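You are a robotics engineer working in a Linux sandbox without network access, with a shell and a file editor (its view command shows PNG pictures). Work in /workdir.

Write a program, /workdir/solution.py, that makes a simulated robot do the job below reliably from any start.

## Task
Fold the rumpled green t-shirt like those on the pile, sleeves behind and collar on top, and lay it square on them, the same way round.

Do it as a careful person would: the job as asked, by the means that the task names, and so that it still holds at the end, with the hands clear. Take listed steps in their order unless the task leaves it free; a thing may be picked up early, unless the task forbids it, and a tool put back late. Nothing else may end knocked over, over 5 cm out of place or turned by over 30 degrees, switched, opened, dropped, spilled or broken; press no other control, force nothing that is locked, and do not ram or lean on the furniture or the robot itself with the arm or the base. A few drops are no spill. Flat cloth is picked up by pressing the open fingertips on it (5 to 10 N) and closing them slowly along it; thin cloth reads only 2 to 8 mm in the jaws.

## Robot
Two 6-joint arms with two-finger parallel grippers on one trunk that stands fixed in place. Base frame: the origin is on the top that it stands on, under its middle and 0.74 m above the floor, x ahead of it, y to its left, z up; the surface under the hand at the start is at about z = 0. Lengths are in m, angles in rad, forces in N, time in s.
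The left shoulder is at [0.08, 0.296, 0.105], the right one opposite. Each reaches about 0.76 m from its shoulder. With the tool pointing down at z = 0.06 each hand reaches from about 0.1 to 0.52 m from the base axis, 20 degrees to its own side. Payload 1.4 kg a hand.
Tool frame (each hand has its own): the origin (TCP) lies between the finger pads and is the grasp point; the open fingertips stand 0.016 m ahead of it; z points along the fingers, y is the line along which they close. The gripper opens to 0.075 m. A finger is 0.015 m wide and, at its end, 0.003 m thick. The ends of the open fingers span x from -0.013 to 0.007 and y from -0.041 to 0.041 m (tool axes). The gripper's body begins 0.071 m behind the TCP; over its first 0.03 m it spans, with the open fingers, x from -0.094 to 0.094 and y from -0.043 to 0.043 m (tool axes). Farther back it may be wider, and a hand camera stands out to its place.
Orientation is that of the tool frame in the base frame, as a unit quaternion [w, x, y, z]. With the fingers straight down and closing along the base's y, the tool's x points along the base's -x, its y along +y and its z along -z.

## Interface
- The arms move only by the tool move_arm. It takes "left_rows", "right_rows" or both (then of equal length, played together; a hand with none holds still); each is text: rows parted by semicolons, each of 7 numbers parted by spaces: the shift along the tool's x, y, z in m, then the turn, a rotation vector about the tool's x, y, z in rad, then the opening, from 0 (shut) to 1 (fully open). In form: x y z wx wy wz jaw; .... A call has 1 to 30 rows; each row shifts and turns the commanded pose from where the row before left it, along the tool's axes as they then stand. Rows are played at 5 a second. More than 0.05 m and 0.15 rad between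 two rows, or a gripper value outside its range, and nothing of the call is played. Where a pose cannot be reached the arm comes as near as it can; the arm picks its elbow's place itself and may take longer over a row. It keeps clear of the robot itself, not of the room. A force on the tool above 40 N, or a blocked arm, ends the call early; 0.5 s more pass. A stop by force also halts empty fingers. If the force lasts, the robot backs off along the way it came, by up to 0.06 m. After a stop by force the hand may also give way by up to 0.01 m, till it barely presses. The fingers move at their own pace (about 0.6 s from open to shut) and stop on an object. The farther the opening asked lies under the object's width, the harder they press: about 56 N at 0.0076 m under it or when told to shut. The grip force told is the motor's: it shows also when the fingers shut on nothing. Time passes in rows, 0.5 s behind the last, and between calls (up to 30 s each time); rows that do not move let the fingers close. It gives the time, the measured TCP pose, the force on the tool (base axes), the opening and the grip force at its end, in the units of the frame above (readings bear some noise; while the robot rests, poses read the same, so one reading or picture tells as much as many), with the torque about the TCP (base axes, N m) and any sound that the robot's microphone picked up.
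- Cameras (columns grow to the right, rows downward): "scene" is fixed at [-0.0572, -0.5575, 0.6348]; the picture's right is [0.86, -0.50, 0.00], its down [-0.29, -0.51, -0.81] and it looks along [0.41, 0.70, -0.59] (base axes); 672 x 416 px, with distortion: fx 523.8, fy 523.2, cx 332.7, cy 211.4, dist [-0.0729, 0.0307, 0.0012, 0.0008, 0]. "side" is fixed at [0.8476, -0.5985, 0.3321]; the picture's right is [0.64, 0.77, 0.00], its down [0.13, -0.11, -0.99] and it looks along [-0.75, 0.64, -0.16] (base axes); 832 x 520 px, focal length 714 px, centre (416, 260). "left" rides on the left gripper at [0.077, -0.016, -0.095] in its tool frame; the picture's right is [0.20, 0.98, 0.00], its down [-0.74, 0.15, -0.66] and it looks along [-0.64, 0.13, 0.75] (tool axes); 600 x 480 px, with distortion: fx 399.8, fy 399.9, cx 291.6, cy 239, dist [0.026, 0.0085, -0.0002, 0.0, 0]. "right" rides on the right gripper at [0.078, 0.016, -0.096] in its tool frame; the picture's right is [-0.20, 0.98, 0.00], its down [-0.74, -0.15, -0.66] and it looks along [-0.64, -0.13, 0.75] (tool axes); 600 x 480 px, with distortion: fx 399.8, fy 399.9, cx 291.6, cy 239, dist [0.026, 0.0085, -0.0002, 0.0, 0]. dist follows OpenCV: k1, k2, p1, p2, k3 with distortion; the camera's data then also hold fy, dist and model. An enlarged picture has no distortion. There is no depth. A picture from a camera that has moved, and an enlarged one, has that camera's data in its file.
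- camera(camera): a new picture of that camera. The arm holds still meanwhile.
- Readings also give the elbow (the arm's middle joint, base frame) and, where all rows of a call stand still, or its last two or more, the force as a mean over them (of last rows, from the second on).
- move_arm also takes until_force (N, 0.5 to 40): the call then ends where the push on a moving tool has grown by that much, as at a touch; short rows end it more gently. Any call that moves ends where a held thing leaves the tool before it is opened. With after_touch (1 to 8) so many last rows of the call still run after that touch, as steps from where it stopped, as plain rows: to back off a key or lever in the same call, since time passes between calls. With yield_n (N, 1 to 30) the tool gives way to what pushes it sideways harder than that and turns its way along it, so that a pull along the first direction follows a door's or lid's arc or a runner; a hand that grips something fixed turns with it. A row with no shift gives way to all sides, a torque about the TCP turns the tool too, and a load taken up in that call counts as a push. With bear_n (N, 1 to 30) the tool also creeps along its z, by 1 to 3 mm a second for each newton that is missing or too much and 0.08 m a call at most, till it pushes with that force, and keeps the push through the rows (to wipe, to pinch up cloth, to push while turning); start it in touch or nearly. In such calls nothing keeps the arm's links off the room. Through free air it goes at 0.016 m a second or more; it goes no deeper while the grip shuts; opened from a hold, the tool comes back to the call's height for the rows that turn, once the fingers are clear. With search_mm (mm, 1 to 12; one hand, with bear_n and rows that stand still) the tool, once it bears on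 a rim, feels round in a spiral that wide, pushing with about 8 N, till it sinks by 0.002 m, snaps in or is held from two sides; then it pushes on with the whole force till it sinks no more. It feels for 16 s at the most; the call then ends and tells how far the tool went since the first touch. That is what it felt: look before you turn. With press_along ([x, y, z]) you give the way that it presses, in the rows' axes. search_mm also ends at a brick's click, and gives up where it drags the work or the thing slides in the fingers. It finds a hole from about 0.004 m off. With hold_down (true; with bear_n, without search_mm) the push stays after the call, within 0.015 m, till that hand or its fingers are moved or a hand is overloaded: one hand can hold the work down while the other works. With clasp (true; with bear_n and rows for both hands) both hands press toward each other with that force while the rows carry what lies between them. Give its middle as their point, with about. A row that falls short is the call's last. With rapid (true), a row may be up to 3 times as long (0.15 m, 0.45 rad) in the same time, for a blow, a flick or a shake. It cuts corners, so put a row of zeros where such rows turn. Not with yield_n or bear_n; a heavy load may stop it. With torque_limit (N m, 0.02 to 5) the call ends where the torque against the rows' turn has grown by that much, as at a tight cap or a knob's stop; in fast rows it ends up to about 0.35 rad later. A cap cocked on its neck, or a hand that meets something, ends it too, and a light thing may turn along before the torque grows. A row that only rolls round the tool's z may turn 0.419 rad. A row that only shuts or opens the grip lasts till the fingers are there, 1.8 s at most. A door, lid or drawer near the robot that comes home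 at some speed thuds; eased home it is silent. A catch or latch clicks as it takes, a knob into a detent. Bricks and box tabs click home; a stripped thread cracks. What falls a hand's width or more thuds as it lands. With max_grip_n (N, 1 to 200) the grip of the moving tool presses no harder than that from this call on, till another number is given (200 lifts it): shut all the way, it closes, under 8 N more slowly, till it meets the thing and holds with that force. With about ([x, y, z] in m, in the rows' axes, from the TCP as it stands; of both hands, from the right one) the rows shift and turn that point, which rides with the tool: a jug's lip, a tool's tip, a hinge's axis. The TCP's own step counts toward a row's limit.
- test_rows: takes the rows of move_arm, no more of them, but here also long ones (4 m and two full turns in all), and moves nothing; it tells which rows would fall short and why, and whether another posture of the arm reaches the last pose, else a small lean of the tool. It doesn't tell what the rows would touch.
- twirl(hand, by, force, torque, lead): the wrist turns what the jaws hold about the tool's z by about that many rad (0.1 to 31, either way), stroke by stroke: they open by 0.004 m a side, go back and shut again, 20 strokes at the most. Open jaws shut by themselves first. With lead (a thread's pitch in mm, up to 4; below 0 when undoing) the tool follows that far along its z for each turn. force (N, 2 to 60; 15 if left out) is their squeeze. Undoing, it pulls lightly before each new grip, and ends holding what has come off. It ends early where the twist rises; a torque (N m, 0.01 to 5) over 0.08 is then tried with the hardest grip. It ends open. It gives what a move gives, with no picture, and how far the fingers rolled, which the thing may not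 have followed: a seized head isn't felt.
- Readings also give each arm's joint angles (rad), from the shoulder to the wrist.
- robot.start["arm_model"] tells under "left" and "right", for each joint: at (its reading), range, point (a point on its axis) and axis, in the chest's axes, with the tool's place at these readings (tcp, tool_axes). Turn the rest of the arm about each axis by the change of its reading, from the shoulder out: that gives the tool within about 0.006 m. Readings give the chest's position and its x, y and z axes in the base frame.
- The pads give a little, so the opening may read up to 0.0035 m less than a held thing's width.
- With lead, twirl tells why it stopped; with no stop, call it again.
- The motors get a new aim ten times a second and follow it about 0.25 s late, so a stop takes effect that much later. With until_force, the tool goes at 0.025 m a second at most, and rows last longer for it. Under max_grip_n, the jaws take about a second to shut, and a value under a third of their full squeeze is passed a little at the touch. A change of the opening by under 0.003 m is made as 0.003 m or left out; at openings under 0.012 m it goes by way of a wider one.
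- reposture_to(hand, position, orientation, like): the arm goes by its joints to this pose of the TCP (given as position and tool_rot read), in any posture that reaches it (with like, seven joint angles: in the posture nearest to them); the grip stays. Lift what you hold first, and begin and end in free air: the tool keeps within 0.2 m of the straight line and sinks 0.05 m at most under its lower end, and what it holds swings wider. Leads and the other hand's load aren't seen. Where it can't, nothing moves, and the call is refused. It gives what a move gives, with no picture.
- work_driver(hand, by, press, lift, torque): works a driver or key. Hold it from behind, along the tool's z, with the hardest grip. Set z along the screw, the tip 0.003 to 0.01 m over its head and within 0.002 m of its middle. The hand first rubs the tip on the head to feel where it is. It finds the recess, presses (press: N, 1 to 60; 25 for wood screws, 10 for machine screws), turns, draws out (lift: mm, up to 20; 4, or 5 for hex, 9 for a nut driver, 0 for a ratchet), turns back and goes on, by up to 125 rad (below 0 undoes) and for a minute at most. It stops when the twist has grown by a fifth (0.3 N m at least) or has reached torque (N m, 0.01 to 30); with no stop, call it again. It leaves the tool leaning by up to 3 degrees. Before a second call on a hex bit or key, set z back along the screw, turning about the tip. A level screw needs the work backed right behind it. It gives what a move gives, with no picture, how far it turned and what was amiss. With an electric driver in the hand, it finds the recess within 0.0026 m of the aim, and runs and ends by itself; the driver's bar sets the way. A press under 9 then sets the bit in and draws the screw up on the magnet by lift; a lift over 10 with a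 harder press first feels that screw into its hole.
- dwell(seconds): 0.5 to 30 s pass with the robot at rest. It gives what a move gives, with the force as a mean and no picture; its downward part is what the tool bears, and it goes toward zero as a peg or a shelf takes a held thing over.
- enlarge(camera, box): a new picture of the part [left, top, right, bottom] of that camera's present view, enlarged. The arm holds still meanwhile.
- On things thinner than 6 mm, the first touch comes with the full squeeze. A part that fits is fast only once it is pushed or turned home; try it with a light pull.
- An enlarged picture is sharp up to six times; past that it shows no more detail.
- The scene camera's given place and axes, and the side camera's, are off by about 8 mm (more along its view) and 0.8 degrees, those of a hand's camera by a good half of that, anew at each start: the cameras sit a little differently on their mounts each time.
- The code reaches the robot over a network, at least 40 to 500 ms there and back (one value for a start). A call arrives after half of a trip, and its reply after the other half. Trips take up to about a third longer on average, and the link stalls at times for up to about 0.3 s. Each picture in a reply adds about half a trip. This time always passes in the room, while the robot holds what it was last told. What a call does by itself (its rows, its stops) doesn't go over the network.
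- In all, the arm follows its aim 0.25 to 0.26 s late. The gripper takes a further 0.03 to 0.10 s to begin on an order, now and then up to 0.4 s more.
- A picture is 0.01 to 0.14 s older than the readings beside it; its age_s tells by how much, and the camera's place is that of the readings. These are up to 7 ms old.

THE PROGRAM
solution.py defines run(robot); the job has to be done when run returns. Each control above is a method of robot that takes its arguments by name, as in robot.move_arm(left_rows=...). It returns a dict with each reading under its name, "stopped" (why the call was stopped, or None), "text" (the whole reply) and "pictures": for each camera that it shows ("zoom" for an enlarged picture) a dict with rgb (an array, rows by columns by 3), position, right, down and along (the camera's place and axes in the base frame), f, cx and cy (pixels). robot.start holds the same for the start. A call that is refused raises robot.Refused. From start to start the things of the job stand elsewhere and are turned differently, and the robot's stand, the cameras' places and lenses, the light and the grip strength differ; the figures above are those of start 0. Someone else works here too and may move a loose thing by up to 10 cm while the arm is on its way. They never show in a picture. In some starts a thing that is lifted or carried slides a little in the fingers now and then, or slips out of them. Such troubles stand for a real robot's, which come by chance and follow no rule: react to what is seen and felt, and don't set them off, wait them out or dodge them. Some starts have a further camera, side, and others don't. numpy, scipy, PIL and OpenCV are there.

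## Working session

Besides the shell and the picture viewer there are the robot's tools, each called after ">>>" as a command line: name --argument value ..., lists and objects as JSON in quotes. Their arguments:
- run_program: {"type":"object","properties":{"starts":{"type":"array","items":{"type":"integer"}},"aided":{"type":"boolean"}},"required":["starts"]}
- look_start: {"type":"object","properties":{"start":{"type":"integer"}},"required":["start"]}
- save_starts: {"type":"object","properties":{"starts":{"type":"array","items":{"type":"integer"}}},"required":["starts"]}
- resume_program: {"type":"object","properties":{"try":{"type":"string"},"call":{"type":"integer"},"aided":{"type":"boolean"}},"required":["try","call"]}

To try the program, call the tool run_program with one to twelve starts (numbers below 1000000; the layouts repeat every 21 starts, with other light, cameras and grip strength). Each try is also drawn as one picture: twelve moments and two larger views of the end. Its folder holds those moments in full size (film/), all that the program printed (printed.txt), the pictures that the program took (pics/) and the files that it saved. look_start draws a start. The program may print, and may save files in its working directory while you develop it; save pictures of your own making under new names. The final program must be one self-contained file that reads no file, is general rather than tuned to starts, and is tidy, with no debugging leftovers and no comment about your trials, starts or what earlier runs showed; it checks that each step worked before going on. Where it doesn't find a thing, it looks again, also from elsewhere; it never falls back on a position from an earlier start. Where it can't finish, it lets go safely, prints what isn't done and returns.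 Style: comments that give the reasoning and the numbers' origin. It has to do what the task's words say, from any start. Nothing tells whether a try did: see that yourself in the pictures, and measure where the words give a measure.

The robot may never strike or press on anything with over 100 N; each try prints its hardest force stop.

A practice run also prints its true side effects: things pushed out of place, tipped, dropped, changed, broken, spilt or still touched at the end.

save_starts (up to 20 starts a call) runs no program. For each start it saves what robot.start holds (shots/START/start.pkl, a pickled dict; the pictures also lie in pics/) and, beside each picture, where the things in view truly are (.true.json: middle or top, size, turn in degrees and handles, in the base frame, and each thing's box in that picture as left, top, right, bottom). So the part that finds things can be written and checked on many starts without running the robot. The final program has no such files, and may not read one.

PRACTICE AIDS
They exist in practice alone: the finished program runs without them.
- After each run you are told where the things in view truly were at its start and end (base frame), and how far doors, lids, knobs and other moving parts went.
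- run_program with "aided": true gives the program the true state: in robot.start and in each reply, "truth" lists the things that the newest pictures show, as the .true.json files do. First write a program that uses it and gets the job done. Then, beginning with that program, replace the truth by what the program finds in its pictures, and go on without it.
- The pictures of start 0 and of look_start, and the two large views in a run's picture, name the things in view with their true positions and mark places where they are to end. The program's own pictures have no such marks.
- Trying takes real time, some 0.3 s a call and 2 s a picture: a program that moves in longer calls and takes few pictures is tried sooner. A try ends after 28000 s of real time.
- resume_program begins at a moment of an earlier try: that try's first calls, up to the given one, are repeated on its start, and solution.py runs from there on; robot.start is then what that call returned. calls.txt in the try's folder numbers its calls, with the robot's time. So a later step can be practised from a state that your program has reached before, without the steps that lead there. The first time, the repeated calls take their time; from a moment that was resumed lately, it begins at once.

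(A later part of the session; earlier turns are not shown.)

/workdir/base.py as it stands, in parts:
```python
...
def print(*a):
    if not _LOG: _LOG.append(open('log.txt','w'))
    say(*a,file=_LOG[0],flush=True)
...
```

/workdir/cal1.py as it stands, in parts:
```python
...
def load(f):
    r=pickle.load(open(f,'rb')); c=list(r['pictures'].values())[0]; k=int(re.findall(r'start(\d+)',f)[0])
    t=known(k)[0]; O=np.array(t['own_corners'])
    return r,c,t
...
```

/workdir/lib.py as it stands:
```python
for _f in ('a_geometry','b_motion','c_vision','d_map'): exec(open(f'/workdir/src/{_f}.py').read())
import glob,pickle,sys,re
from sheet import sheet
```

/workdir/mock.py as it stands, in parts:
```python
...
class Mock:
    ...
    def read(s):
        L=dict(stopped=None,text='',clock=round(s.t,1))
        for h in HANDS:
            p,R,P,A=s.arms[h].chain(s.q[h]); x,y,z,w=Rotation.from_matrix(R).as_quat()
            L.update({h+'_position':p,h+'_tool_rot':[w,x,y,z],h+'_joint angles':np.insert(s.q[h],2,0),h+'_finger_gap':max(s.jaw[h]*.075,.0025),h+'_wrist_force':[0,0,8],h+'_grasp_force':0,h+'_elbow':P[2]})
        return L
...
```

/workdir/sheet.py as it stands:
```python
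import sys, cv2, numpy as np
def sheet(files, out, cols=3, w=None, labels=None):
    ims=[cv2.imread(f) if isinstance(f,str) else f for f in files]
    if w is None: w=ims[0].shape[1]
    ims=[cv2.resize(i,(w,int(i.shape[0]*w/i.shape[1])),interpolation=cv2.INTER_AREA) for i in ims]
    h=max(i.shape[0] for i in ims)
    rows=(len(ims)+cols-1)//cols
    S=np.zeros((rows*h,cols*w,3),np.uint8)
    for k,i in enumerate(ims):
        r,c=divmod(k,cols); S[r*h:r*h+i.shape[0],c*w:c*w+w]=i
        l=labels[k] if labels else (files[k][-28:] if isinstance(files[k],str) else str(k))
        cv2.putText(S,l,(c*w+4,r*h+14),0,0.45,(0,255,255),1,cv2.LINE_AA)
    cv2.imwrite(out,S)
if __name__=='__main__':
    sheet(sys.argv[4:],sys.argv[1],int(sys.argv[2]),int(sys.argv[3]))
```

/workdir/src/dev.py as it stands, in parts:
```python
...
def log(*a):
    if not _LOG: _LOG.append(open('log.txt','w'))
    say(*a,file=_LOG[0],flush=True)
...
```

View /workdir/v/a.png

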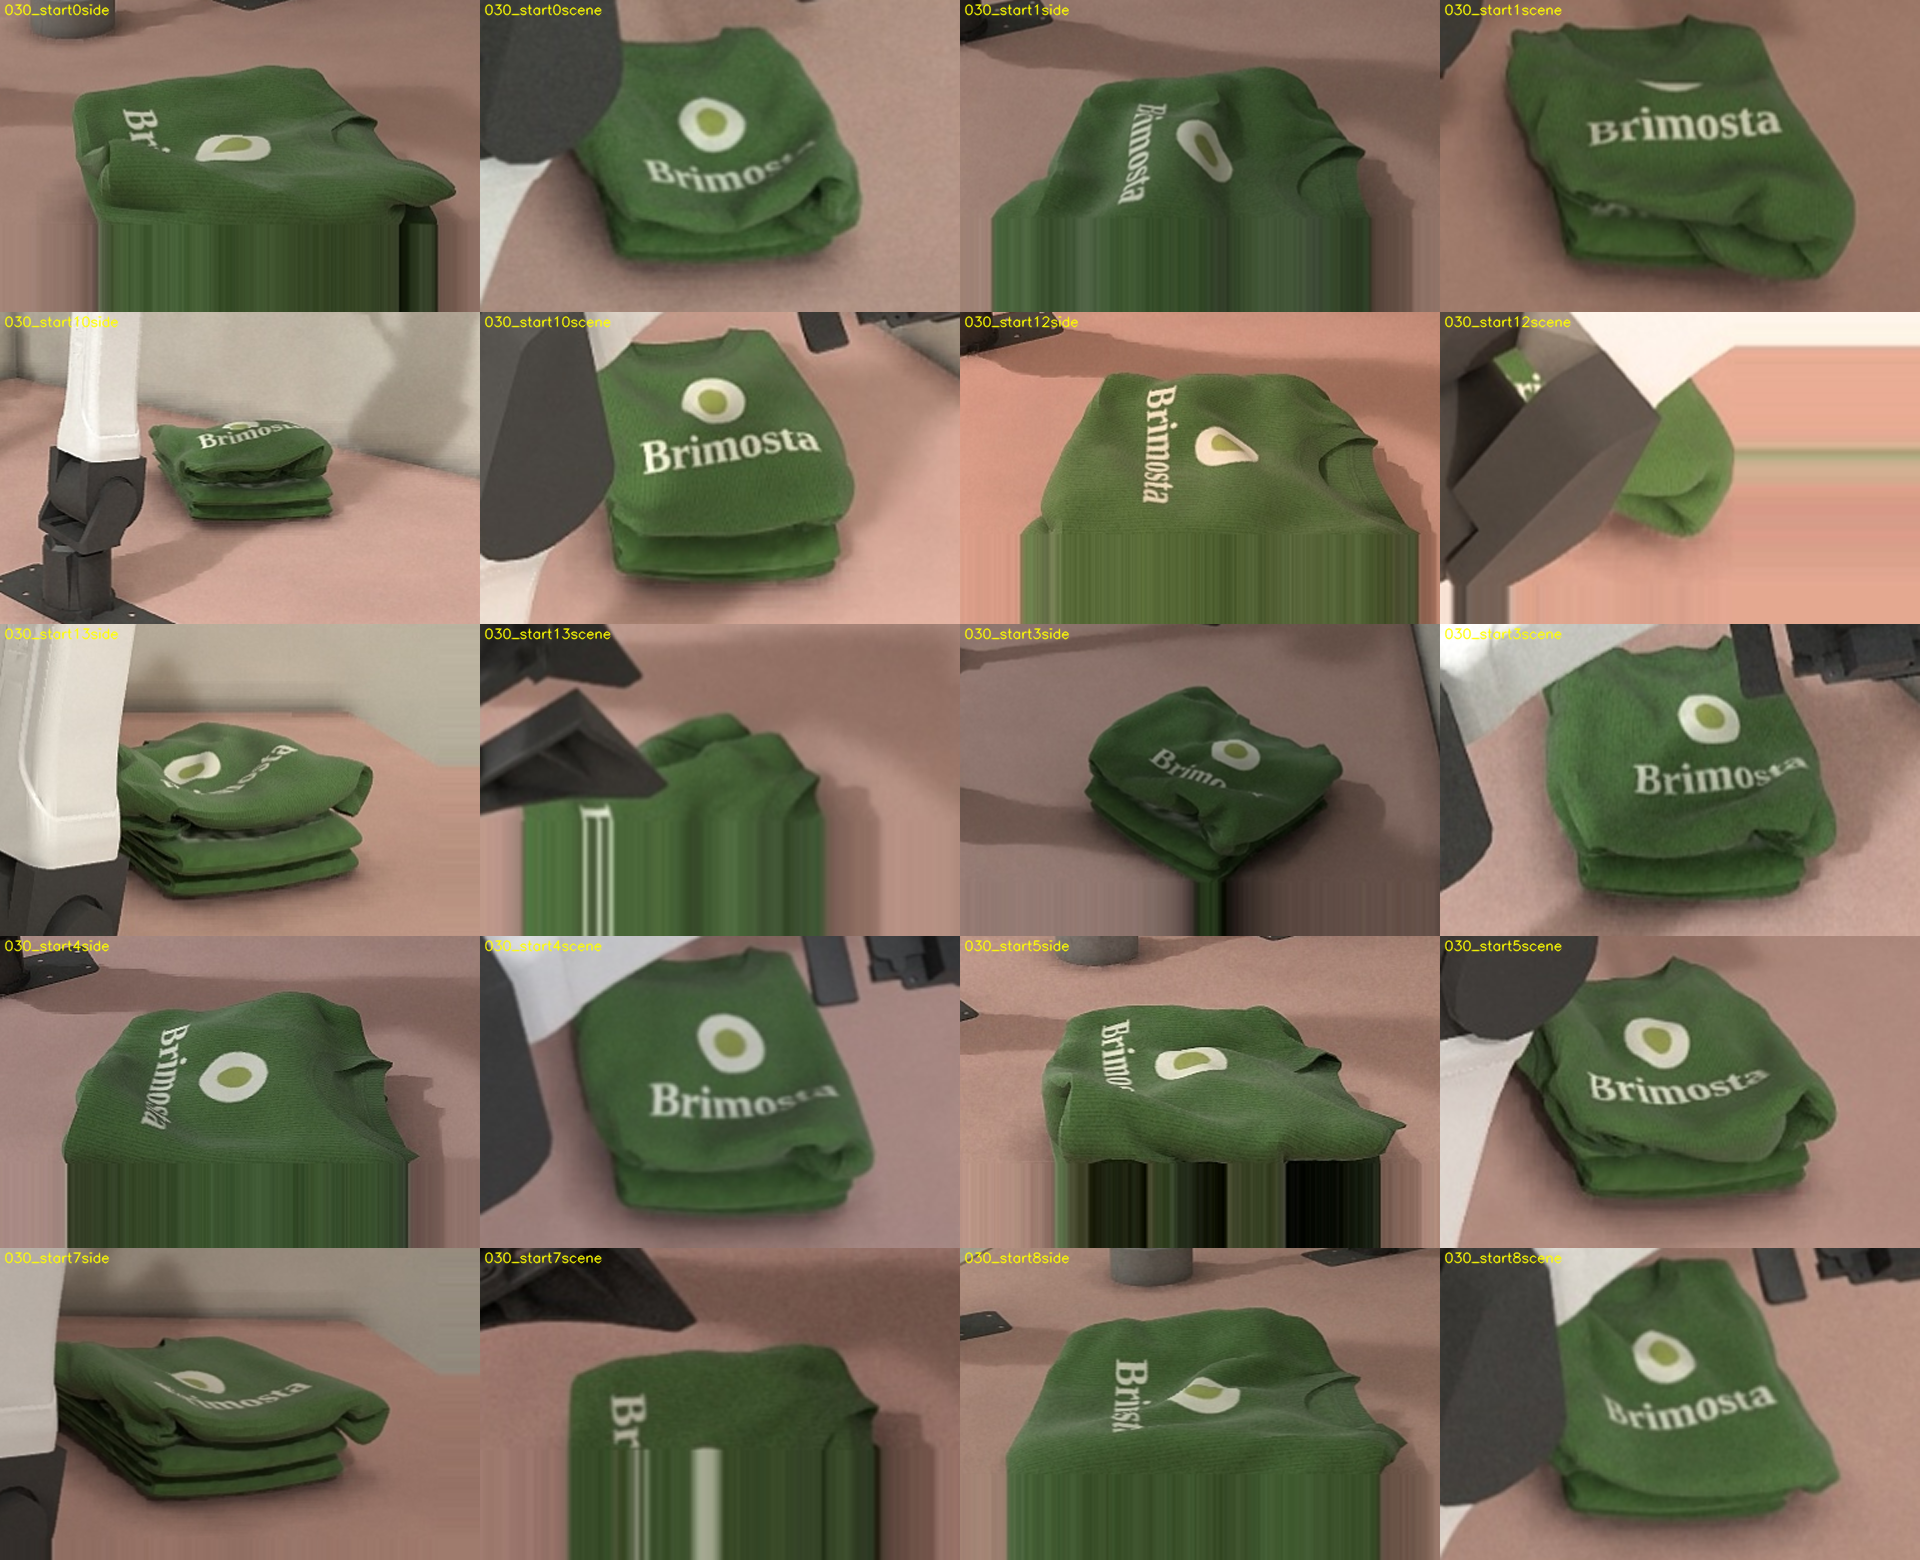

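View /workdir/runs/030_start7/film.png

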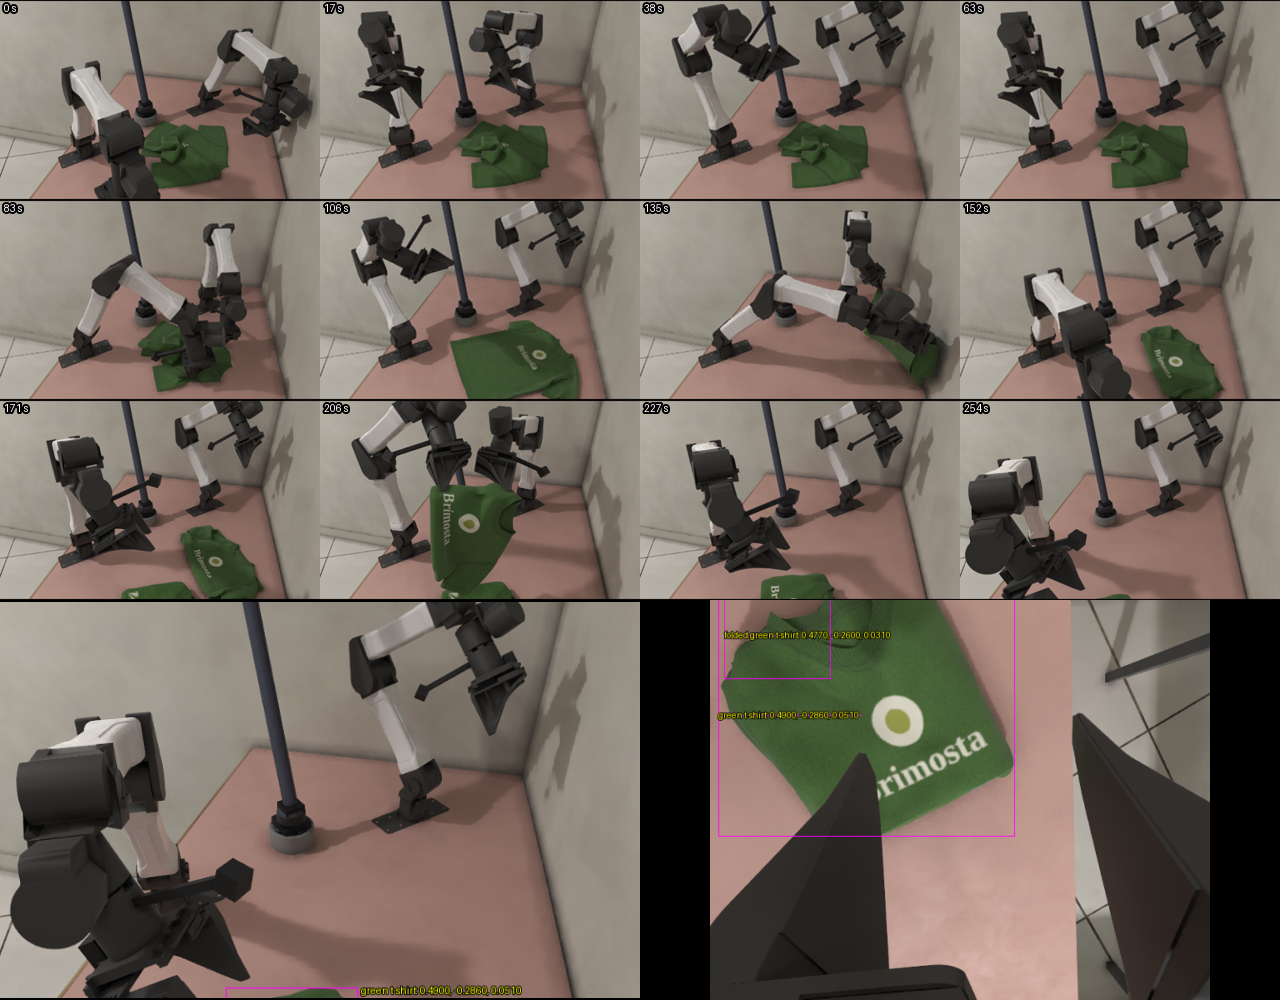

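```bash
cd /workdir && python -c "
import json;print(json.dumps(json.load(open('shots/0/pics/000_scene.true.json')),indent=None)[:2500])"; ls runs/030_start7/film runs/030_start7/pics | tail -30; for s in 0 7; do sed -n '/half c/,$p' runs/030_start$s/log.txt | cut -c1-200; done
```

```text
{"time_s": 0.0, "things": [{"name": "green t-shirt", "centre": [0.252, 0.024, 0.009], "corners": [[0.168, 0.248, 0.003], [0.054, 0.009, 0.002], [0.397, -0.131, 0.003], [0.426, 0.103, 0.007]], "top_z": 0.051, "own_corners": [[0.054, 0.009, 0.002], [0.245, -0.136, 0.002], [0.403, -0.12, 0.002], [0.18, 0.248, 0.003]], "lies_open": 0.64, "neck": [0.404, 0.105, 0.002], "box": [208, 215, 384, 353]}, {"name": "folded green t-shirt", "centre": [0.506, -0.296, 0.031], "size": [0.189, 0.229, 0.021], "yaw": -44.0, "tilt": 0, "foot_top_z": [0.021, 0.042], "box": [501, 277, 641, 404]}, {"name": "folded green t-shirt", "centre": [0.519, -0.294, 0.01], "size": [0.189, 0.229, 0.021], "yaw": -46.0, "tilt": 0, "foot_top_z": [-0.002, 0.022], "box": [507, 333, 635, 411]}]}
109_scene.json
109_scene.png
111_right.json
111_right.png
113_left.json
113_left.png
115_left.json
115_left.png
129_scene.json
129_scene.png
130_side.json
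130_side.png
132_scene.json
132_scene.png
134_left.json
134_left.png
135_right.json
135_right.png
140_right.json
140_right.png
142_right.json
142_right.png
143_scene.json
143_scene.png
144_side.json
144_side.png
158_right.json
158_right.png
161_right.json
161_right.png
    half c [[183, 224, 11], [183, 73, 21], [487, -10, 15], [539, 165, 2]] own [[255, 218, 2], [539, 165, 2], [511, 66, 1], [204, 204, 1]] neck [400, 223, 2] open 0.51 top 0.029
[93] 5s t=176.4 n=25   | l [302 219 109] F[ 0 -1  1] g74.8/0 | r [250  60 107] F[-3 -5 -2] g74.5/0
[94] 4s t=177.8 n=3   | l [308 215  21] F[3 0 2] g59.7/0 | r [254  66  25] F[1 4 0] g59.9/0
[95] 5s t=178.7 n=1   | l [304 217  18] F[2 0 1] g59.7/0 | r [251  63  17] F[1 2 1] g59.9/0
[96] 5s t=179.6 n=1   | l [304 217  19] F[-1  0 -1] g59.7/0 | r [250  62  17] F[ 0  0 -1] g59.9/0
[97] 11s t=181.0 n=4 {'bear_n': 8}  | l [305 216  10] F[1 0 1] g59.7/0
[98] 11s t=182.5 n=4 {'bear_n': 8}  | l [307 216   7] F[0 0 8] g59.7/0
[99] 12s t=184.0 n=4 {'bear_n': 8}  | l [307 216   7] F[ 0  1 10] g59.7/0
[100] 11s t=185.4 n=4 {'bear_n': 8}  | r [252  65  12] F[1 0 3] g59.9/0
[101] 13s t=186.9 n=4 {'bear_n': 8}  | r [253  67  11] F[1 0 8] g59.9/0
   pinch miss {'left': array([ 1., -1.,  4.]), 'right': array([2., 4., 8.])} tilt [np.float64(0.7), np.float64(-0.7)]
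[102] 47s t=191.1 n=1 {'max_grip_n': 25}  | l [316 212   7] F[0 0 8] g5.4/24 | r [254  73  13] F[ 0 -1  4] g6.2/46
[103] 10s t=192.0 n=1   | l [303 216  27] F[ 0  1 -2] g5.4/24 | r [254  68  29] F[ 2  4 -1] g6.2/46
[104] 49s t=197.5 n=24   | l [424 -99 394] F[-2  0 -1] g5.1/23 | r [ 348 -244  401] F[ 1  1 -1] g6.5/25
    over c [[415, -66, 390], [337, -233, 407], [398, -277, 199], [466, -60, 367]] own [[426, -101, 368], [396, -97, 152], [414, -178, 79], [401, -119, 275]] neck [452, -75, 314] open 0.1 top 0.407
[107] 28s t=201.5 n=14   | l [ 558 -169  229] F[-4  3  0] g5.1/24 | r [ 490 -308  231] F[-5  0 -3] g6.2/24
    rev c [[464, -125, 49], [448, -287, 51], [499, -327, 131], [605, -124, 203]] own [[561, -163, 203], [475, -125, 43], [430, -172, 43], [534, -174, 110]] neck [596, -138, 152] open 0.17 top 0.246
[109] 38s t=205.7 n=16   | l [413 -93  66] F[ 4 -4 -1] g5.1/23 | r [ 341 -227   66] F[2 2 3] g6.2/25
    laid c [[406, -53, 73], [336, -224, 75], [480, -307, 46], [572, -123, 57]] own [[417, -82, 43], [474, -124, 43], [430, -172, 42], [454, -122, 43]] neck [500, -84, 49] open 0.3 top 0.099
[112] 12s t=207.2 n=1   | l [413 -92  66] F[ 1  0 -1] g21.9/0 | r [ 340 -228   64] F[1 0 1] g22.4/0
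[113] 13s t=209.1 n=6   | l [396 -85 187] F[ 1 -1  0] g21.9/0 | r [ 320 -226  186] F[ 0  1 -1] g22.4/0
[114] 4s t=214.6 n=24   | l [254 301 306] F[ 1 -1  1] g21.9/0 | r [ 490 -157  272] F[-3  0 -4] g74.8/0
[116] 1s t=216.1 n=2   | l [252 302 296] F[ 0 -1  2] g21.9/0 | r [ 456 -236  281] F[4 0 4] g74.8/0
    end c [[401, -48, 56], [329, -228, 73], [480, -307, 45], [573, -124, 58]] own [[421, -79, 46], [474, -124, 43], [430, -172, 42], [454, -122, 43]] neck [502, -86, 46] open 0.3 top 0.099
    end c [[401, -48, 56], [329, -228, 73], [480, -307, 45], [573, -124, 58]] own [[421, -79, 46], [474, -124, 43], [430, -172, 42], [454, -122, 43]] neck [502, -86, 46] open 0.3 top 0.099
[120] 3s t=219.8 n=11   | r [ 253 -301  300] F[ 1 -2  2] g74.8/0
[121] 2s t=222.3 n=9   | r [ 442 -197  163] F[-6 -2 -3] g74.8/0
[122] 1s t=223.4 n=2   | r [ 442 -193   81] F[4 1 2] g74.8/0
[123] 1s t=224.3 n=1   | r [ 438 -195   87] F[ 0  0 -2] g74.8/0
[124] 1s t=225.1 n=1   | r [ 442 -195   96] F[-2  0 -2] g74.8/0
[125] 1s t=226.6 n=4 {'bear_n': 8}  | r [ 442 -194   87] F[4 1 2] g74.8/0
[126] 3s t=228.1 n=4 {'bear_n': 8}  | r [ 443 -194   75] F[2 1 1] g74.8/0
[127] 8s t=229.5 n=4 {'bear_n': 8}  | r [ 443 -194   63] F[1 0 1] g74.8/0
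[128] 11s t=231.0 n=4 {'bear_n': 8}  | r [ 445 -194   54] F[0 1 4] g74.5/0
[129] 13s t=232.5 n=4 {'bear_n': 8}  | r [ 446 -194   52] F[2 1 8] g74.5/0
    trouble c [[403, -49, 57], [333, -234, 69], [481, -307, 46], [573, -124, 58]] own [[422, -79, 45], [474, -124, 43], [431, -173, 42], [454, -122, 42]] neck [502, -87, 46] open 0.3 top 0.098
    half c [[224, 224, 8], [183, 59, 25], [472, -43, 22], [537, 137, 2]] own [[229, 219, 2], [533, 138, 11], [512, 30, 1], [210, 187, 1]] neck [391, 205, 3] open 0.49 top 0.032
[93] 4s t=185.6 n=25   | l [306 210 107] F[1 0 2] g74.5/0 | r [254  51 105] F[-1 -2  0] g74.5/0
[94] 3s t=187.1 n=3   | l [308 209  22] F[0 0 2] g49.7/0 | r [255  65  27] F[1 2 1] g50.0/0
[95] 6s t=188.0 n=1   | l [308 209  22] F[ 0 -1  1] g49.7/0 | r [252  57  14] F[2 2 1] g50.0/0
[96] 6s t=189.0 n=1   | l [308 210  22] F[ 0 -1  1] g49.7/0 | r [250  54  17] F[ 0  0 -2] g50.0/0
[97] 7s t=190.6 n=4 {'bear_n': 8}  | l [308 210   9] F[ 0 -1  1] g49.7/0
[98] 8s t=192.2 n=4 {'bear_n': 8}  | l [309 210   7] F[0 0 8] g49.3/0
[99] 8s t=193.8 n=4 {'bear_n': 8}  | r [251  57  13] F[0 0 2] g49.7/0
[100] 9s t=195.3 n=4 {'bear_n': 8}  | r [253  60  12] F[-1  0  6] g49.7/0
   pinch miss {'left': array([ 2., -0.,  4.]), 'right': array([1., 3., 9.])} tilt [np.float64(1.2), np.float64(-0.7)]
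[101] 24s t=198.8 n=1 {'max_grip_n': 25}  | l [320 206   7] F[ 0 -1  6] g4.2/27 | r [256  65  12] F[2 1 5] g5.6/26
[102] 9s t=199.8 n=1   | l [306 212  30] F[ 2 -1  0] g4.2/26 | r [252  57  23] F[ 1  0 -2] g5.6/26
[103] 51s t=205.5 n=24   | l [ 422 -101  393] F[-2  4 -4] g4.2/26 | r [ 359 -248  405] F[-2  0 -3] g5.3/23
    over c [[401, -93, 389], [331, -262, 366], [408, -303, 192], [437, -85, 373]] own [[410, -107, 330], [397, -121, 168], [404, -215, 86], [368, -165, 261]] neck [429, -100, 320] open 0.11 top 0.41
[106] 41s t=210.2 n=14   | l [ 565 -168  229] F[-6  5 -3] g4.2/26 | r [ 498 -309  225] F[-2  0 -2] g5.3/22
    rev c [[412, -204, 43], [487, -350, 107], [546, -285, 136], [578, -141, 112]] own [[553, -168, 173], [499, -151, 43], [421, -197, 45], [509, -211, 96]] neck [577, -164, 163] open 0.16 top 0.238
[108] 50s t=214.7 n=16   | l [412 -94  63] F[ 3 -4  0] g3.8/26 | r [ 347 -237   72] F[1 0 2] g5.3/22
    laid c [[397, -81, 69], [321, -254, 75], [492, -347, 59], [565, -176, 51]] own [[440, -116, 43], [499, -153, 43], [421, -197, 43], [421, -164, 42]] neck [477, -106, 47] open 0.31 top 0.081
[111] 14s t=216.7 n=1   | l [412 -94  64] F[ 2 -3  0] g22.0/0 | r [ 345 -237   69] F[0 1 0] g22.0/0
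[112] 12s t=218.6 n=6   | l [391 -88 188] F[-2  3 -3] g22.0/0 | r [ 327 -237  187] F[-4  1 -3] g22.0/0
[113] 3s t=224.2 n=24   | l [258 304 308] F[ 1 -1  1] g22.0/0 | r [ 491 -164  272] F[0 0 0] g74.9/0
[115] 1s t=226.1 n=3   | l [252 301 296] F[0 2 3] g22.0/0 | r [ 460 -243  282] F[ 4 -1  4] g74.9/0
    end c [[388, -82, 67], [319, -260, 77], [492, -348, 57], [566, -177, 51]] own [[440, -116, 43], [499, -153, 43], [421, -197, 43], [421, -164, 42]] neck [479, -108, 44] open 0.31 top 0.084
    end c [[388, -82, 67], [319, -260, 77], [492, -348, 57], [566, -177, 51]] own [[440, -116, 43], [499, -153, 43], [421, -197, 43], [421, -164, 42]] neck [479, -108, 44] open 0.31 top 0.084
[119] 2s t=230.3 n=11   | r [ 252 -303  301] F[2 2 3] g74.9/0
[120] 2s t=233.1 n=9   | r [ 441 -206  163] F[1 0 1] g74.9/0
[121] 1s t=234.3 n=2   | r [ 447 -203   86] F[4 0 2] g74.9/0
[122] 1s t=235.3 n=1   | r [ 444 -203   89] F[ 2 -1 -1] g74.9/0
[123] 4s t=236.9 n=4 {'bear_n': 8}  | r [ 442 -203   78] F[5 1 1] g74.9/0
[124] 9s t=238.5 n=4 {'bear_n': 8}  | r [ 442 -202   67] F[1 0 2] g74.9/0
[125] 15s t=240.1 n=4 {'bear_n': 8}  | r [ 443 -201   56] F[ 0 -1  1] g74.9/0
[126] 21s t=241.7 n=4 {'bear_n': 8}  | r [ 443 -201   53] F[1 1 7] g74.9/0
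[127] 20s t=243.2 n=4 {'bear_n': 8}  | r [ 443 -200   53] F[ 2 -1  9] g74.9/0
[128] 42s t=246.2 n=11 {'bear_n': 8}  | r [ 526 -288   52] F[-5  4  7] g74.5/0
slid [ 0.011  0.007 -0.002]
[129] 15s t=247.5 n=3   | r [ 512 -288  105] F[-1  0 -2] g74.9/0
[130] 5s t=251.5 n=16   | l [253 301 295] F[ 0  0 -1] g22.0/0 | r [ 569 -273  245] F[1 0 0] g74.9/0
[132] 1s t=253.3 n=3   | l [255 302 296] F[ 0  1 -2] g22.0/0 | r [ 517 -345  265] F[ 6 -3  5] g74.9/0
    homeend c [[426, -164, 65], [372, -329, 62], [546, -414, 32], [616, -237, 33]] own [[475, -179, 43], [552, -224, 43], [481, -276, 43], [458, -226, 42]] neck [539, -182, 50] open 0.3 top 0.089
```

```bash
cd /workdir && python - <<'EOF'
from lib import *
ims=[];lab=[]
for r in ['runs/030_start%d'%k for k in (7,0,1,4,10)]:
    for t in ('side_over','scene_rev','left_laid','right_laid'):
        f=glob.glob(f'{r}/p_*_{t}.jpg')
        im=cv2.imread(f[0]) if f else np.zeros((400,600,3),np.uint8)
        ims.append(cv2.resize(im,(480,330))); lab.append(r[5:]+t)
sheet(ims,'v/a.png',4,480,lab)
EOF
```

```text
(no output)
```

View /workdir/v/a.png

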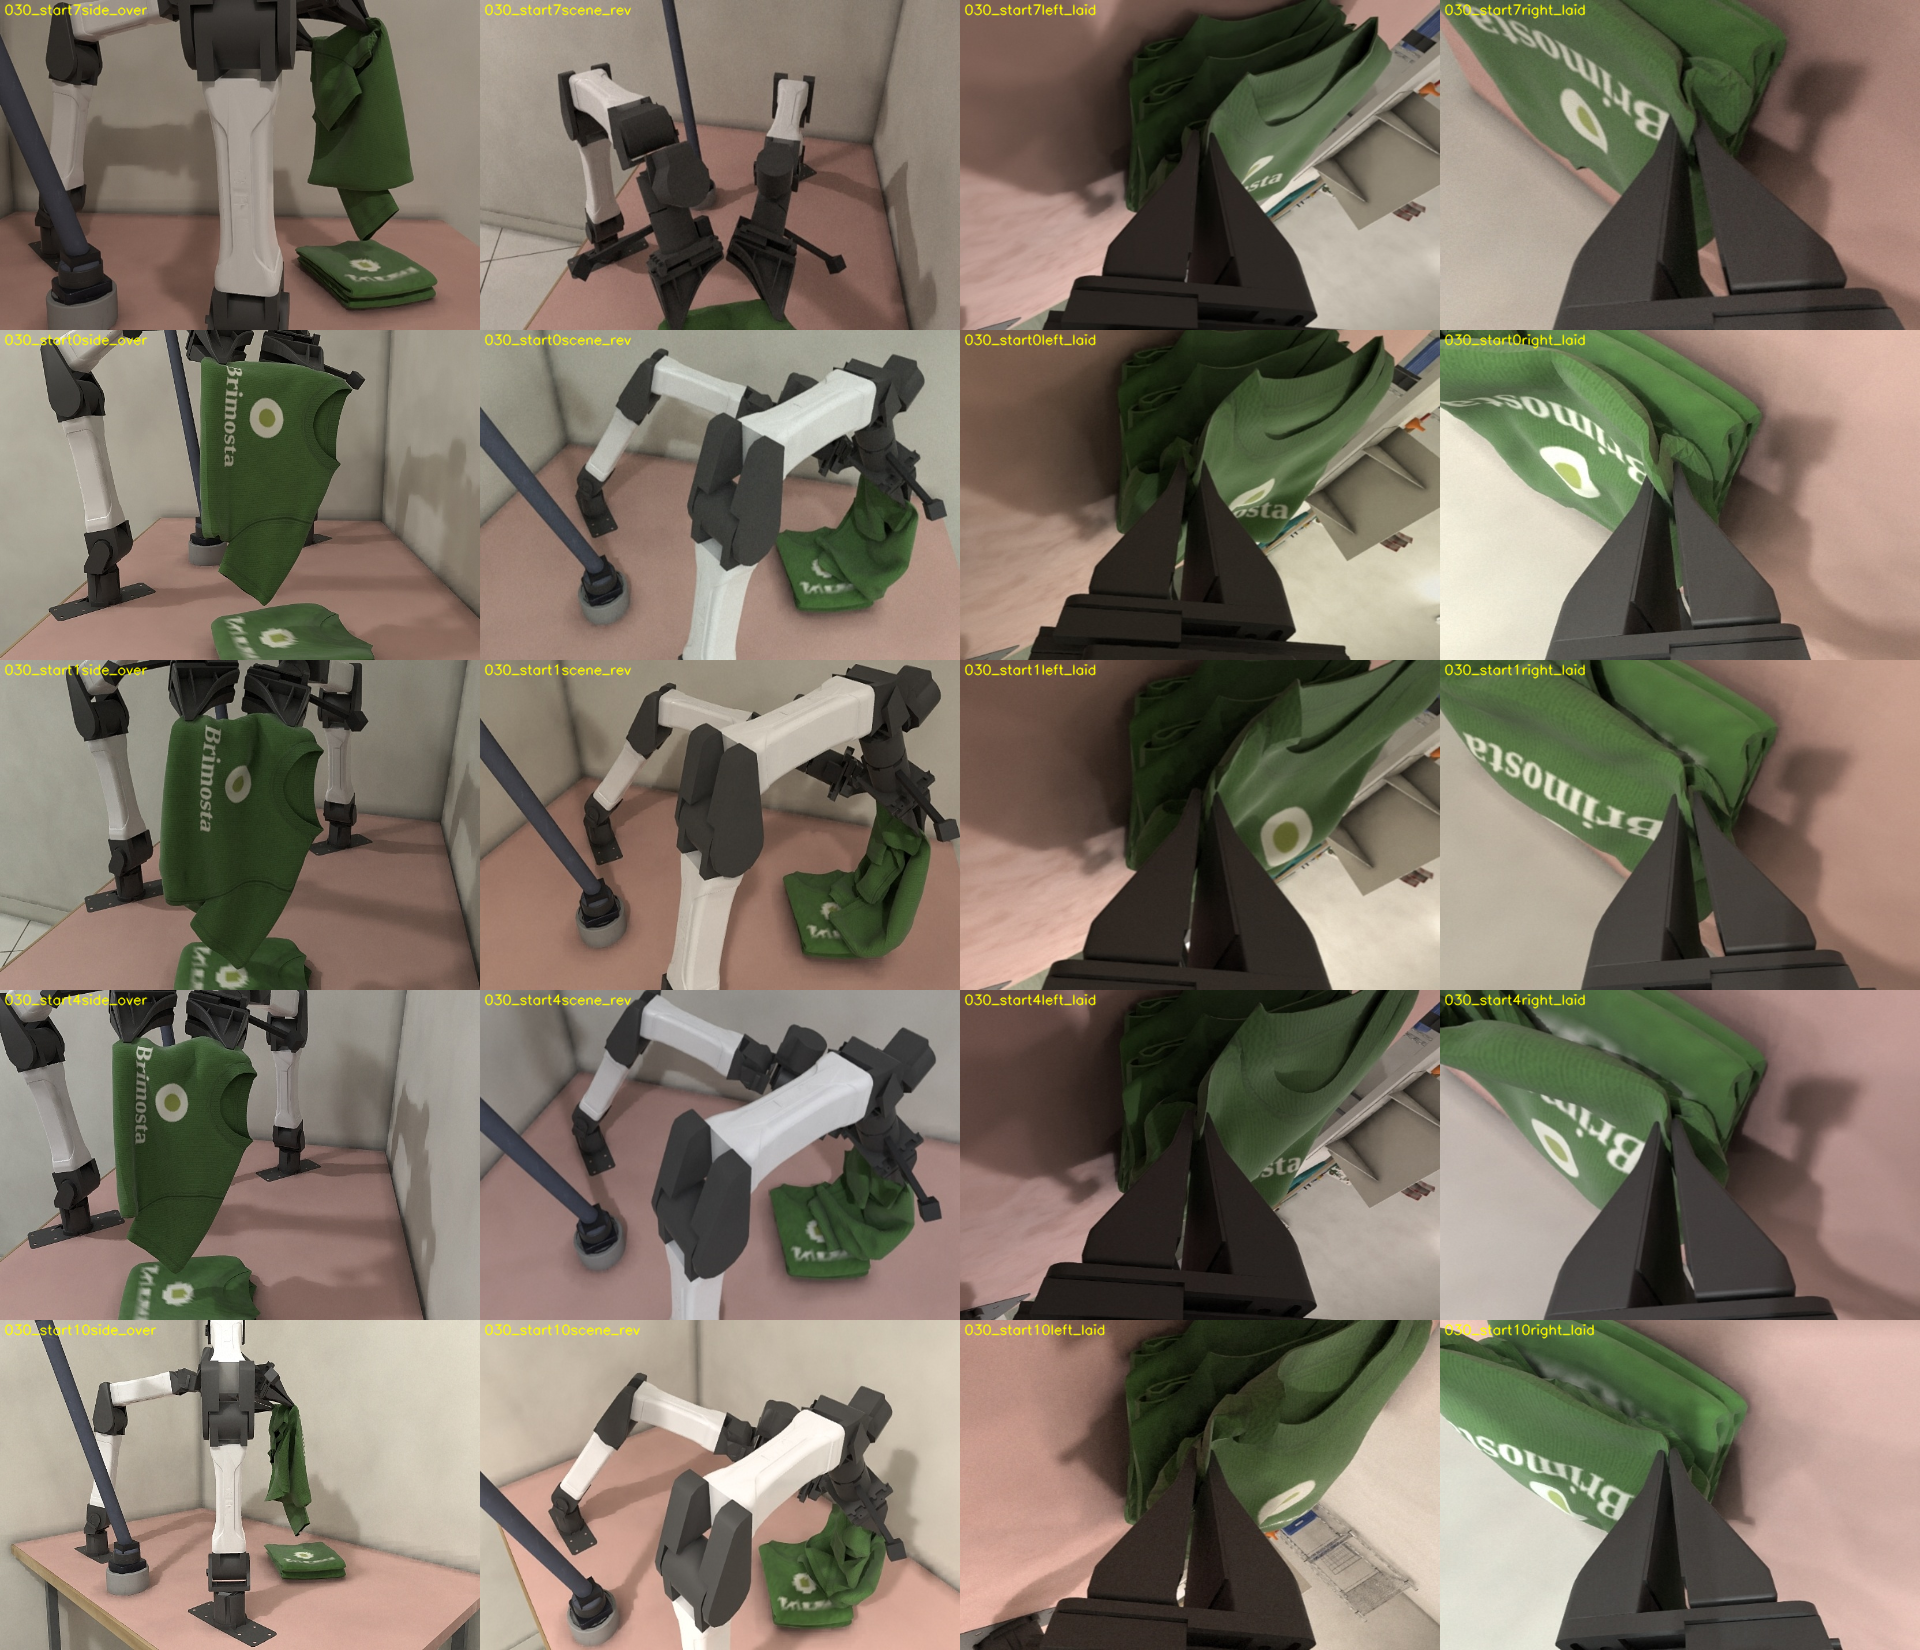

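```bash
cd /workdir && cat > res.py <<'EOF'
"""res.py RUN [tag]: truth of the shirt in the true pile frame (mm)"""
import sys,glob,re,ast,numpy as np,json
tag=sys.argv[2] if len(sys.argv)>2 else 'end'
for r in sorted([r for x in sys.argv[1].split(',') for r in glob.glob(f'runs/{x}*')],key=lambda r:(r[5:8],int(re.findall(r'start(\d+)',r)[0]))):
    P=open(r+'/printed.txt').read(); L=open(r+'/log.txt').read()
    m=re.findall(rf'    {tag} c (\[.*?\]\]) own (\[.*?\]\]) neck (\[.*?\]) open (\S+) top (\S+)(?: mid (\[.*?\]) pile (\[.*?\]))?',L)
    if not m: continue
    m=m[-1]
    if m[6]: x,y,yaw=ast.literal_eval(m[6])
    else: (x,y,_),yaw=ast.literal_eval(re.findall(r'pile \[.*?\] \S+ (\[.*\])',P)[-1])[0]; x*=1e3;y*=1e3
    f=lambda p:(complex(p[0]-x,p[1]-y)*np.exp(-1j*np.radians(yaw+90)))
    S=lambda p:f'({f(p).real:4.0f},{f(p).imag:4.0f},{p[2]-42:3d})'
    C=sorted(ast.literal_eval(m[0]),key=lambda p:np.angle(f(p))); O=ast.literal_eval(m[1])
    print(f'{r[5:]:12}','C',*[S(p) for p in C],'hem',*[S(p) for p in O[:2]],'cuff',*[S(p) for p in O[2:]],'neck',S(ast.literal_eval(m[2])),'top',round(float(m[4])*1e3)-42,'mid',S(ast.literal_eval(m[5])) if m[5] else '',m[3])
EOF
python res.py 030; for s in 0 1 3 4 5 7 8 10 12 13; do head -1 runs/030_start$s/printed.txt | cut -c1-40; done
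```

```text
030_start0   C (-114, -87,  3) (  91, -97, 16) (  91,  91, 14) (-103,  83, 31) hem (  71,  60,  4) (  51,  -7,  1) cuff ( -11,  14,  0) (  45,  12,  1) neck (  97, -17,  4) top 57 mid  0.3
030_start1   C (-141, -81, 18) (  95,-114,  8) (  94,  80,  7) ( -88,  82, 25) hem ( -52, -32, 10) ( -52,  26,  3) cuff (  19,  -8,  1) (  51,  37,  1) neck ( 112, -17,  1) top 49 mid  0.33
030_start3   C ( -98, -97, 21) ( 115,-100, -8) ( 108,  74, 27) ( -97,  81, 26) hem (  55,  22,  1) (  63, -29,  9) cuff (  12,   2,  2) (  53,  37,  0) neck ( 120, -21, -5) top 56 mid  0.31
030_start4   C (-112, -81, 24) ( 107, -95,  6) (  95,  85, 22) ( -87,  82, 27) hem (  70,  27,  7) (  59, -14, 20) cuff (  27,  -0,  1) (  51,  -4, 16) neck ( 108, -15,  1) top 60 mid  0.28
030_start5   C (-107, -88, 37) ( 113, -66, 12) (  80,  87, 26) ( -92,  85,  0) hem (  66,  15,  1) (  45,   3,  1) cuff ( -20,  11,  1) (  20,  28,  4) neck ( 101, -13,  3) top 62 mid  0.28
030_start7   C (-112,-112, 15) (  74,-110,  9) (  89,  91, 25) (-102,  82, 35) hem (  79,  30,  1) (  69, -39,  1) cuff (  -3,  14,  1) (  27,  27,  0) neck ( 102,  -3,  2) top 42 mid  0.31
030_start8   C (-100,-119, -4) ( 111, -96, 12) ( 102,  93, 25) ( -89,  89,  6) hem (  35,  60,  7) (  41, -25,  5) cuff (  22,   6,  1) (  42,  48,  1) neck ( 117,   2,  1) top 47 mid  0.34
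030_start10  C (-111, -68, 48) ( 114, -85,  9) (  95,  93, 18) ( -88,  84, 23) hem (  55,  -3, 20) (  65, -16,  8) cuff (  39,   7,  1) (  46, -24, 22) neck ( 113,  -4,  2) top 56 mid  0.29
030_start12  C (-118,-101,  5) ( 110, -87,  5) (  92, 101,  6) ( -93,  81, 32) hem ( -58, -61, 19) ( -60,  18,  1) cuff (  18,  10,  2) (  43,   9,  1) neck ( 115,  -7,  2) top 41 mid  0.33
030_start13  C ( -80,-111, 31) ( 117,-107,  9) ( 122,  62,  4) ( -94,  80, 33) hem (  92,  43,  1) (  79, -34,  4) cuff (  52,  -1,  1) (  71,  85,  7) neck ( 115,   8,  1) top 45 mid  0.31
{'w': 0.06, 'zrev': 0.185, 'close': {'ma
{'w': 0.06, 'zrev': 0.205, 'close': {'ma
{'w': 0.06, 'zrev': 0.205, 'close': {'ma
{'w': 0.06, 'zrev': 0.185, 'close': {'ma
{'w': 0.06, 'zrev': 0.165, 'close': {'ma
{'w': 0.05, 'zrev': 0.185, 'close': {'ma
{'w': 0.07, 'zrev': 0.205, 'close': {'ma
{'w': 0.06, 'zrev': 0.185, 'close': {'ma
{'w': 0.07, 'zrev': 0.185, 'close': {'ma
{'w': 0.06, 'zrev': 0.185, 'close': {'ma
```

```bash
cd /workdir && grep -c "" /dev/null; grep -l "left the tool" runs/*/log.txt runs/*/printed.txt | cut -d/ -f2 | sort -u | tr '\n' ' '; echo; grep -h -B2 "left the tool" runs/0{1[5-9],2*,3*}/log.txt | cut -c1-230 | head -70; ls runs | wc -l; grep -h ">>" runs/0[23]*/log.txt | sed 's/[0-9.]\+/N/g' | sort | uniq -c | sort -rn | head -20
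```

```text
0
004_start19 015_start23 026_start13 026_start6 028_start10 028_start16 
[140] 15s t=265.5 n=4 {'bear_n': 8}  | r [ 240 -127   15] F[-1  1  7] g59.8/0
   pinch miss {'left': array([ 3., -5.,  7.]), 'right': array([4., 1., 7.])}
[141] 83s t=270.7 n=22  stopped in row 22 (right hand): the held thing left the tool; the commanded pose is now th | l [ 405 -140   20] F[0 0 1] g14.8/3 | r [ 249 -126   16] F[ 0 -1  1] g14.8/3
--
[137] 21s t=289.0 n=4 {'bear_n': 16}  | r [ 230 -122   14] F[-3  0 13] g49.5/0
   pinch miss {'left': array([  7., -17.,   5.]), 'right': array([12.,  4.,  6.])}
[138] 47s t=293.3 n=18  stopped in row 16 (left hand): the held thing left the tool; the commanded pose is now the | l [ 374 -193   18] F[ 1 -2  2] g16.9/2 | r [ 240 -119   17] F[1 1 0] g16.3/0
--
   pinch miss {'left': array([ 1., -2.,  4.]), 'right': array([2., 1., 5.])}
[42] 84s t=85.0 n=1   | l [432 124   3] F[0 0 8] g1.9/14 | r [397 -83   5] F[2 1 7] g0.0/42
[43] 38s t=87.3 n=17  stopped in row 3 (right hand): the held thing left the tool; the commanded pose is now the | l [415 133  91] F[0 0 0] g1.7/14 | r [382 -93  95] F[0 0 1] g0.0/42
--
   pinch miss {'left': array([ 1., -2.,  7.]), 'right': array([-2., -2.,  6.])}
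[68] 38s t=149.8 n=1   | l [195  52   7] F[ 0 -1  7] g2.3/6 | r [450  10   3] F[2 0 5] g0.0/40
[69] 9s t=151.5 n=1  stopped in row 1 (left hand): the held thing left the tool; the commanded pose is now the  | l [191  61  27] F[0 0 0] g0.0/41 | r [449   9  11] F[0 0 0] g0.0/41
127
     18      >> right hand out of reach, approached as far as the arm can: row N (row N: the arm would meet the other arm; short by N m and N rad)
     15      >> left hand out of reach, approached as far as the arm can: row N (row N: the arm would meet the other arm; short by N m and N rad)
     11      >> right hand out of reach, approached as far as the arm can: row N (row N: joint N at its end (N is at the shoulder); short by N m and N rad)
      9      >> left hand out of reach, approached as far as the arm can: row N (row N: the arm would meet the robot's body; short by N m and N rad)
      7      >> the left forearm leant on something, up to N N
      6      >> left hand out of reach, approached as far as the arm can: row N (row N: joint N at its end (N is at the shoulder); short by N m and N rad)
      2      >> right hand out of reach, approached as far as the arm can: row N (row N: the arm would meet the robot's body; short by N m and N rad)
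      1      >> the right forearm leant on something, up to N N
      1      >> right hand out of reach, approached as far as the arm can: row N (row N: the arm can't take that pose from this posture; short by N m and N rad)
      1      >> left hand out of reach, approached as far as the arm can: row N (row N: the arm can't take that pose from this posture; short by N m and N rad)grep: runs/01[5-9]/log.txt: No such file or directory
```

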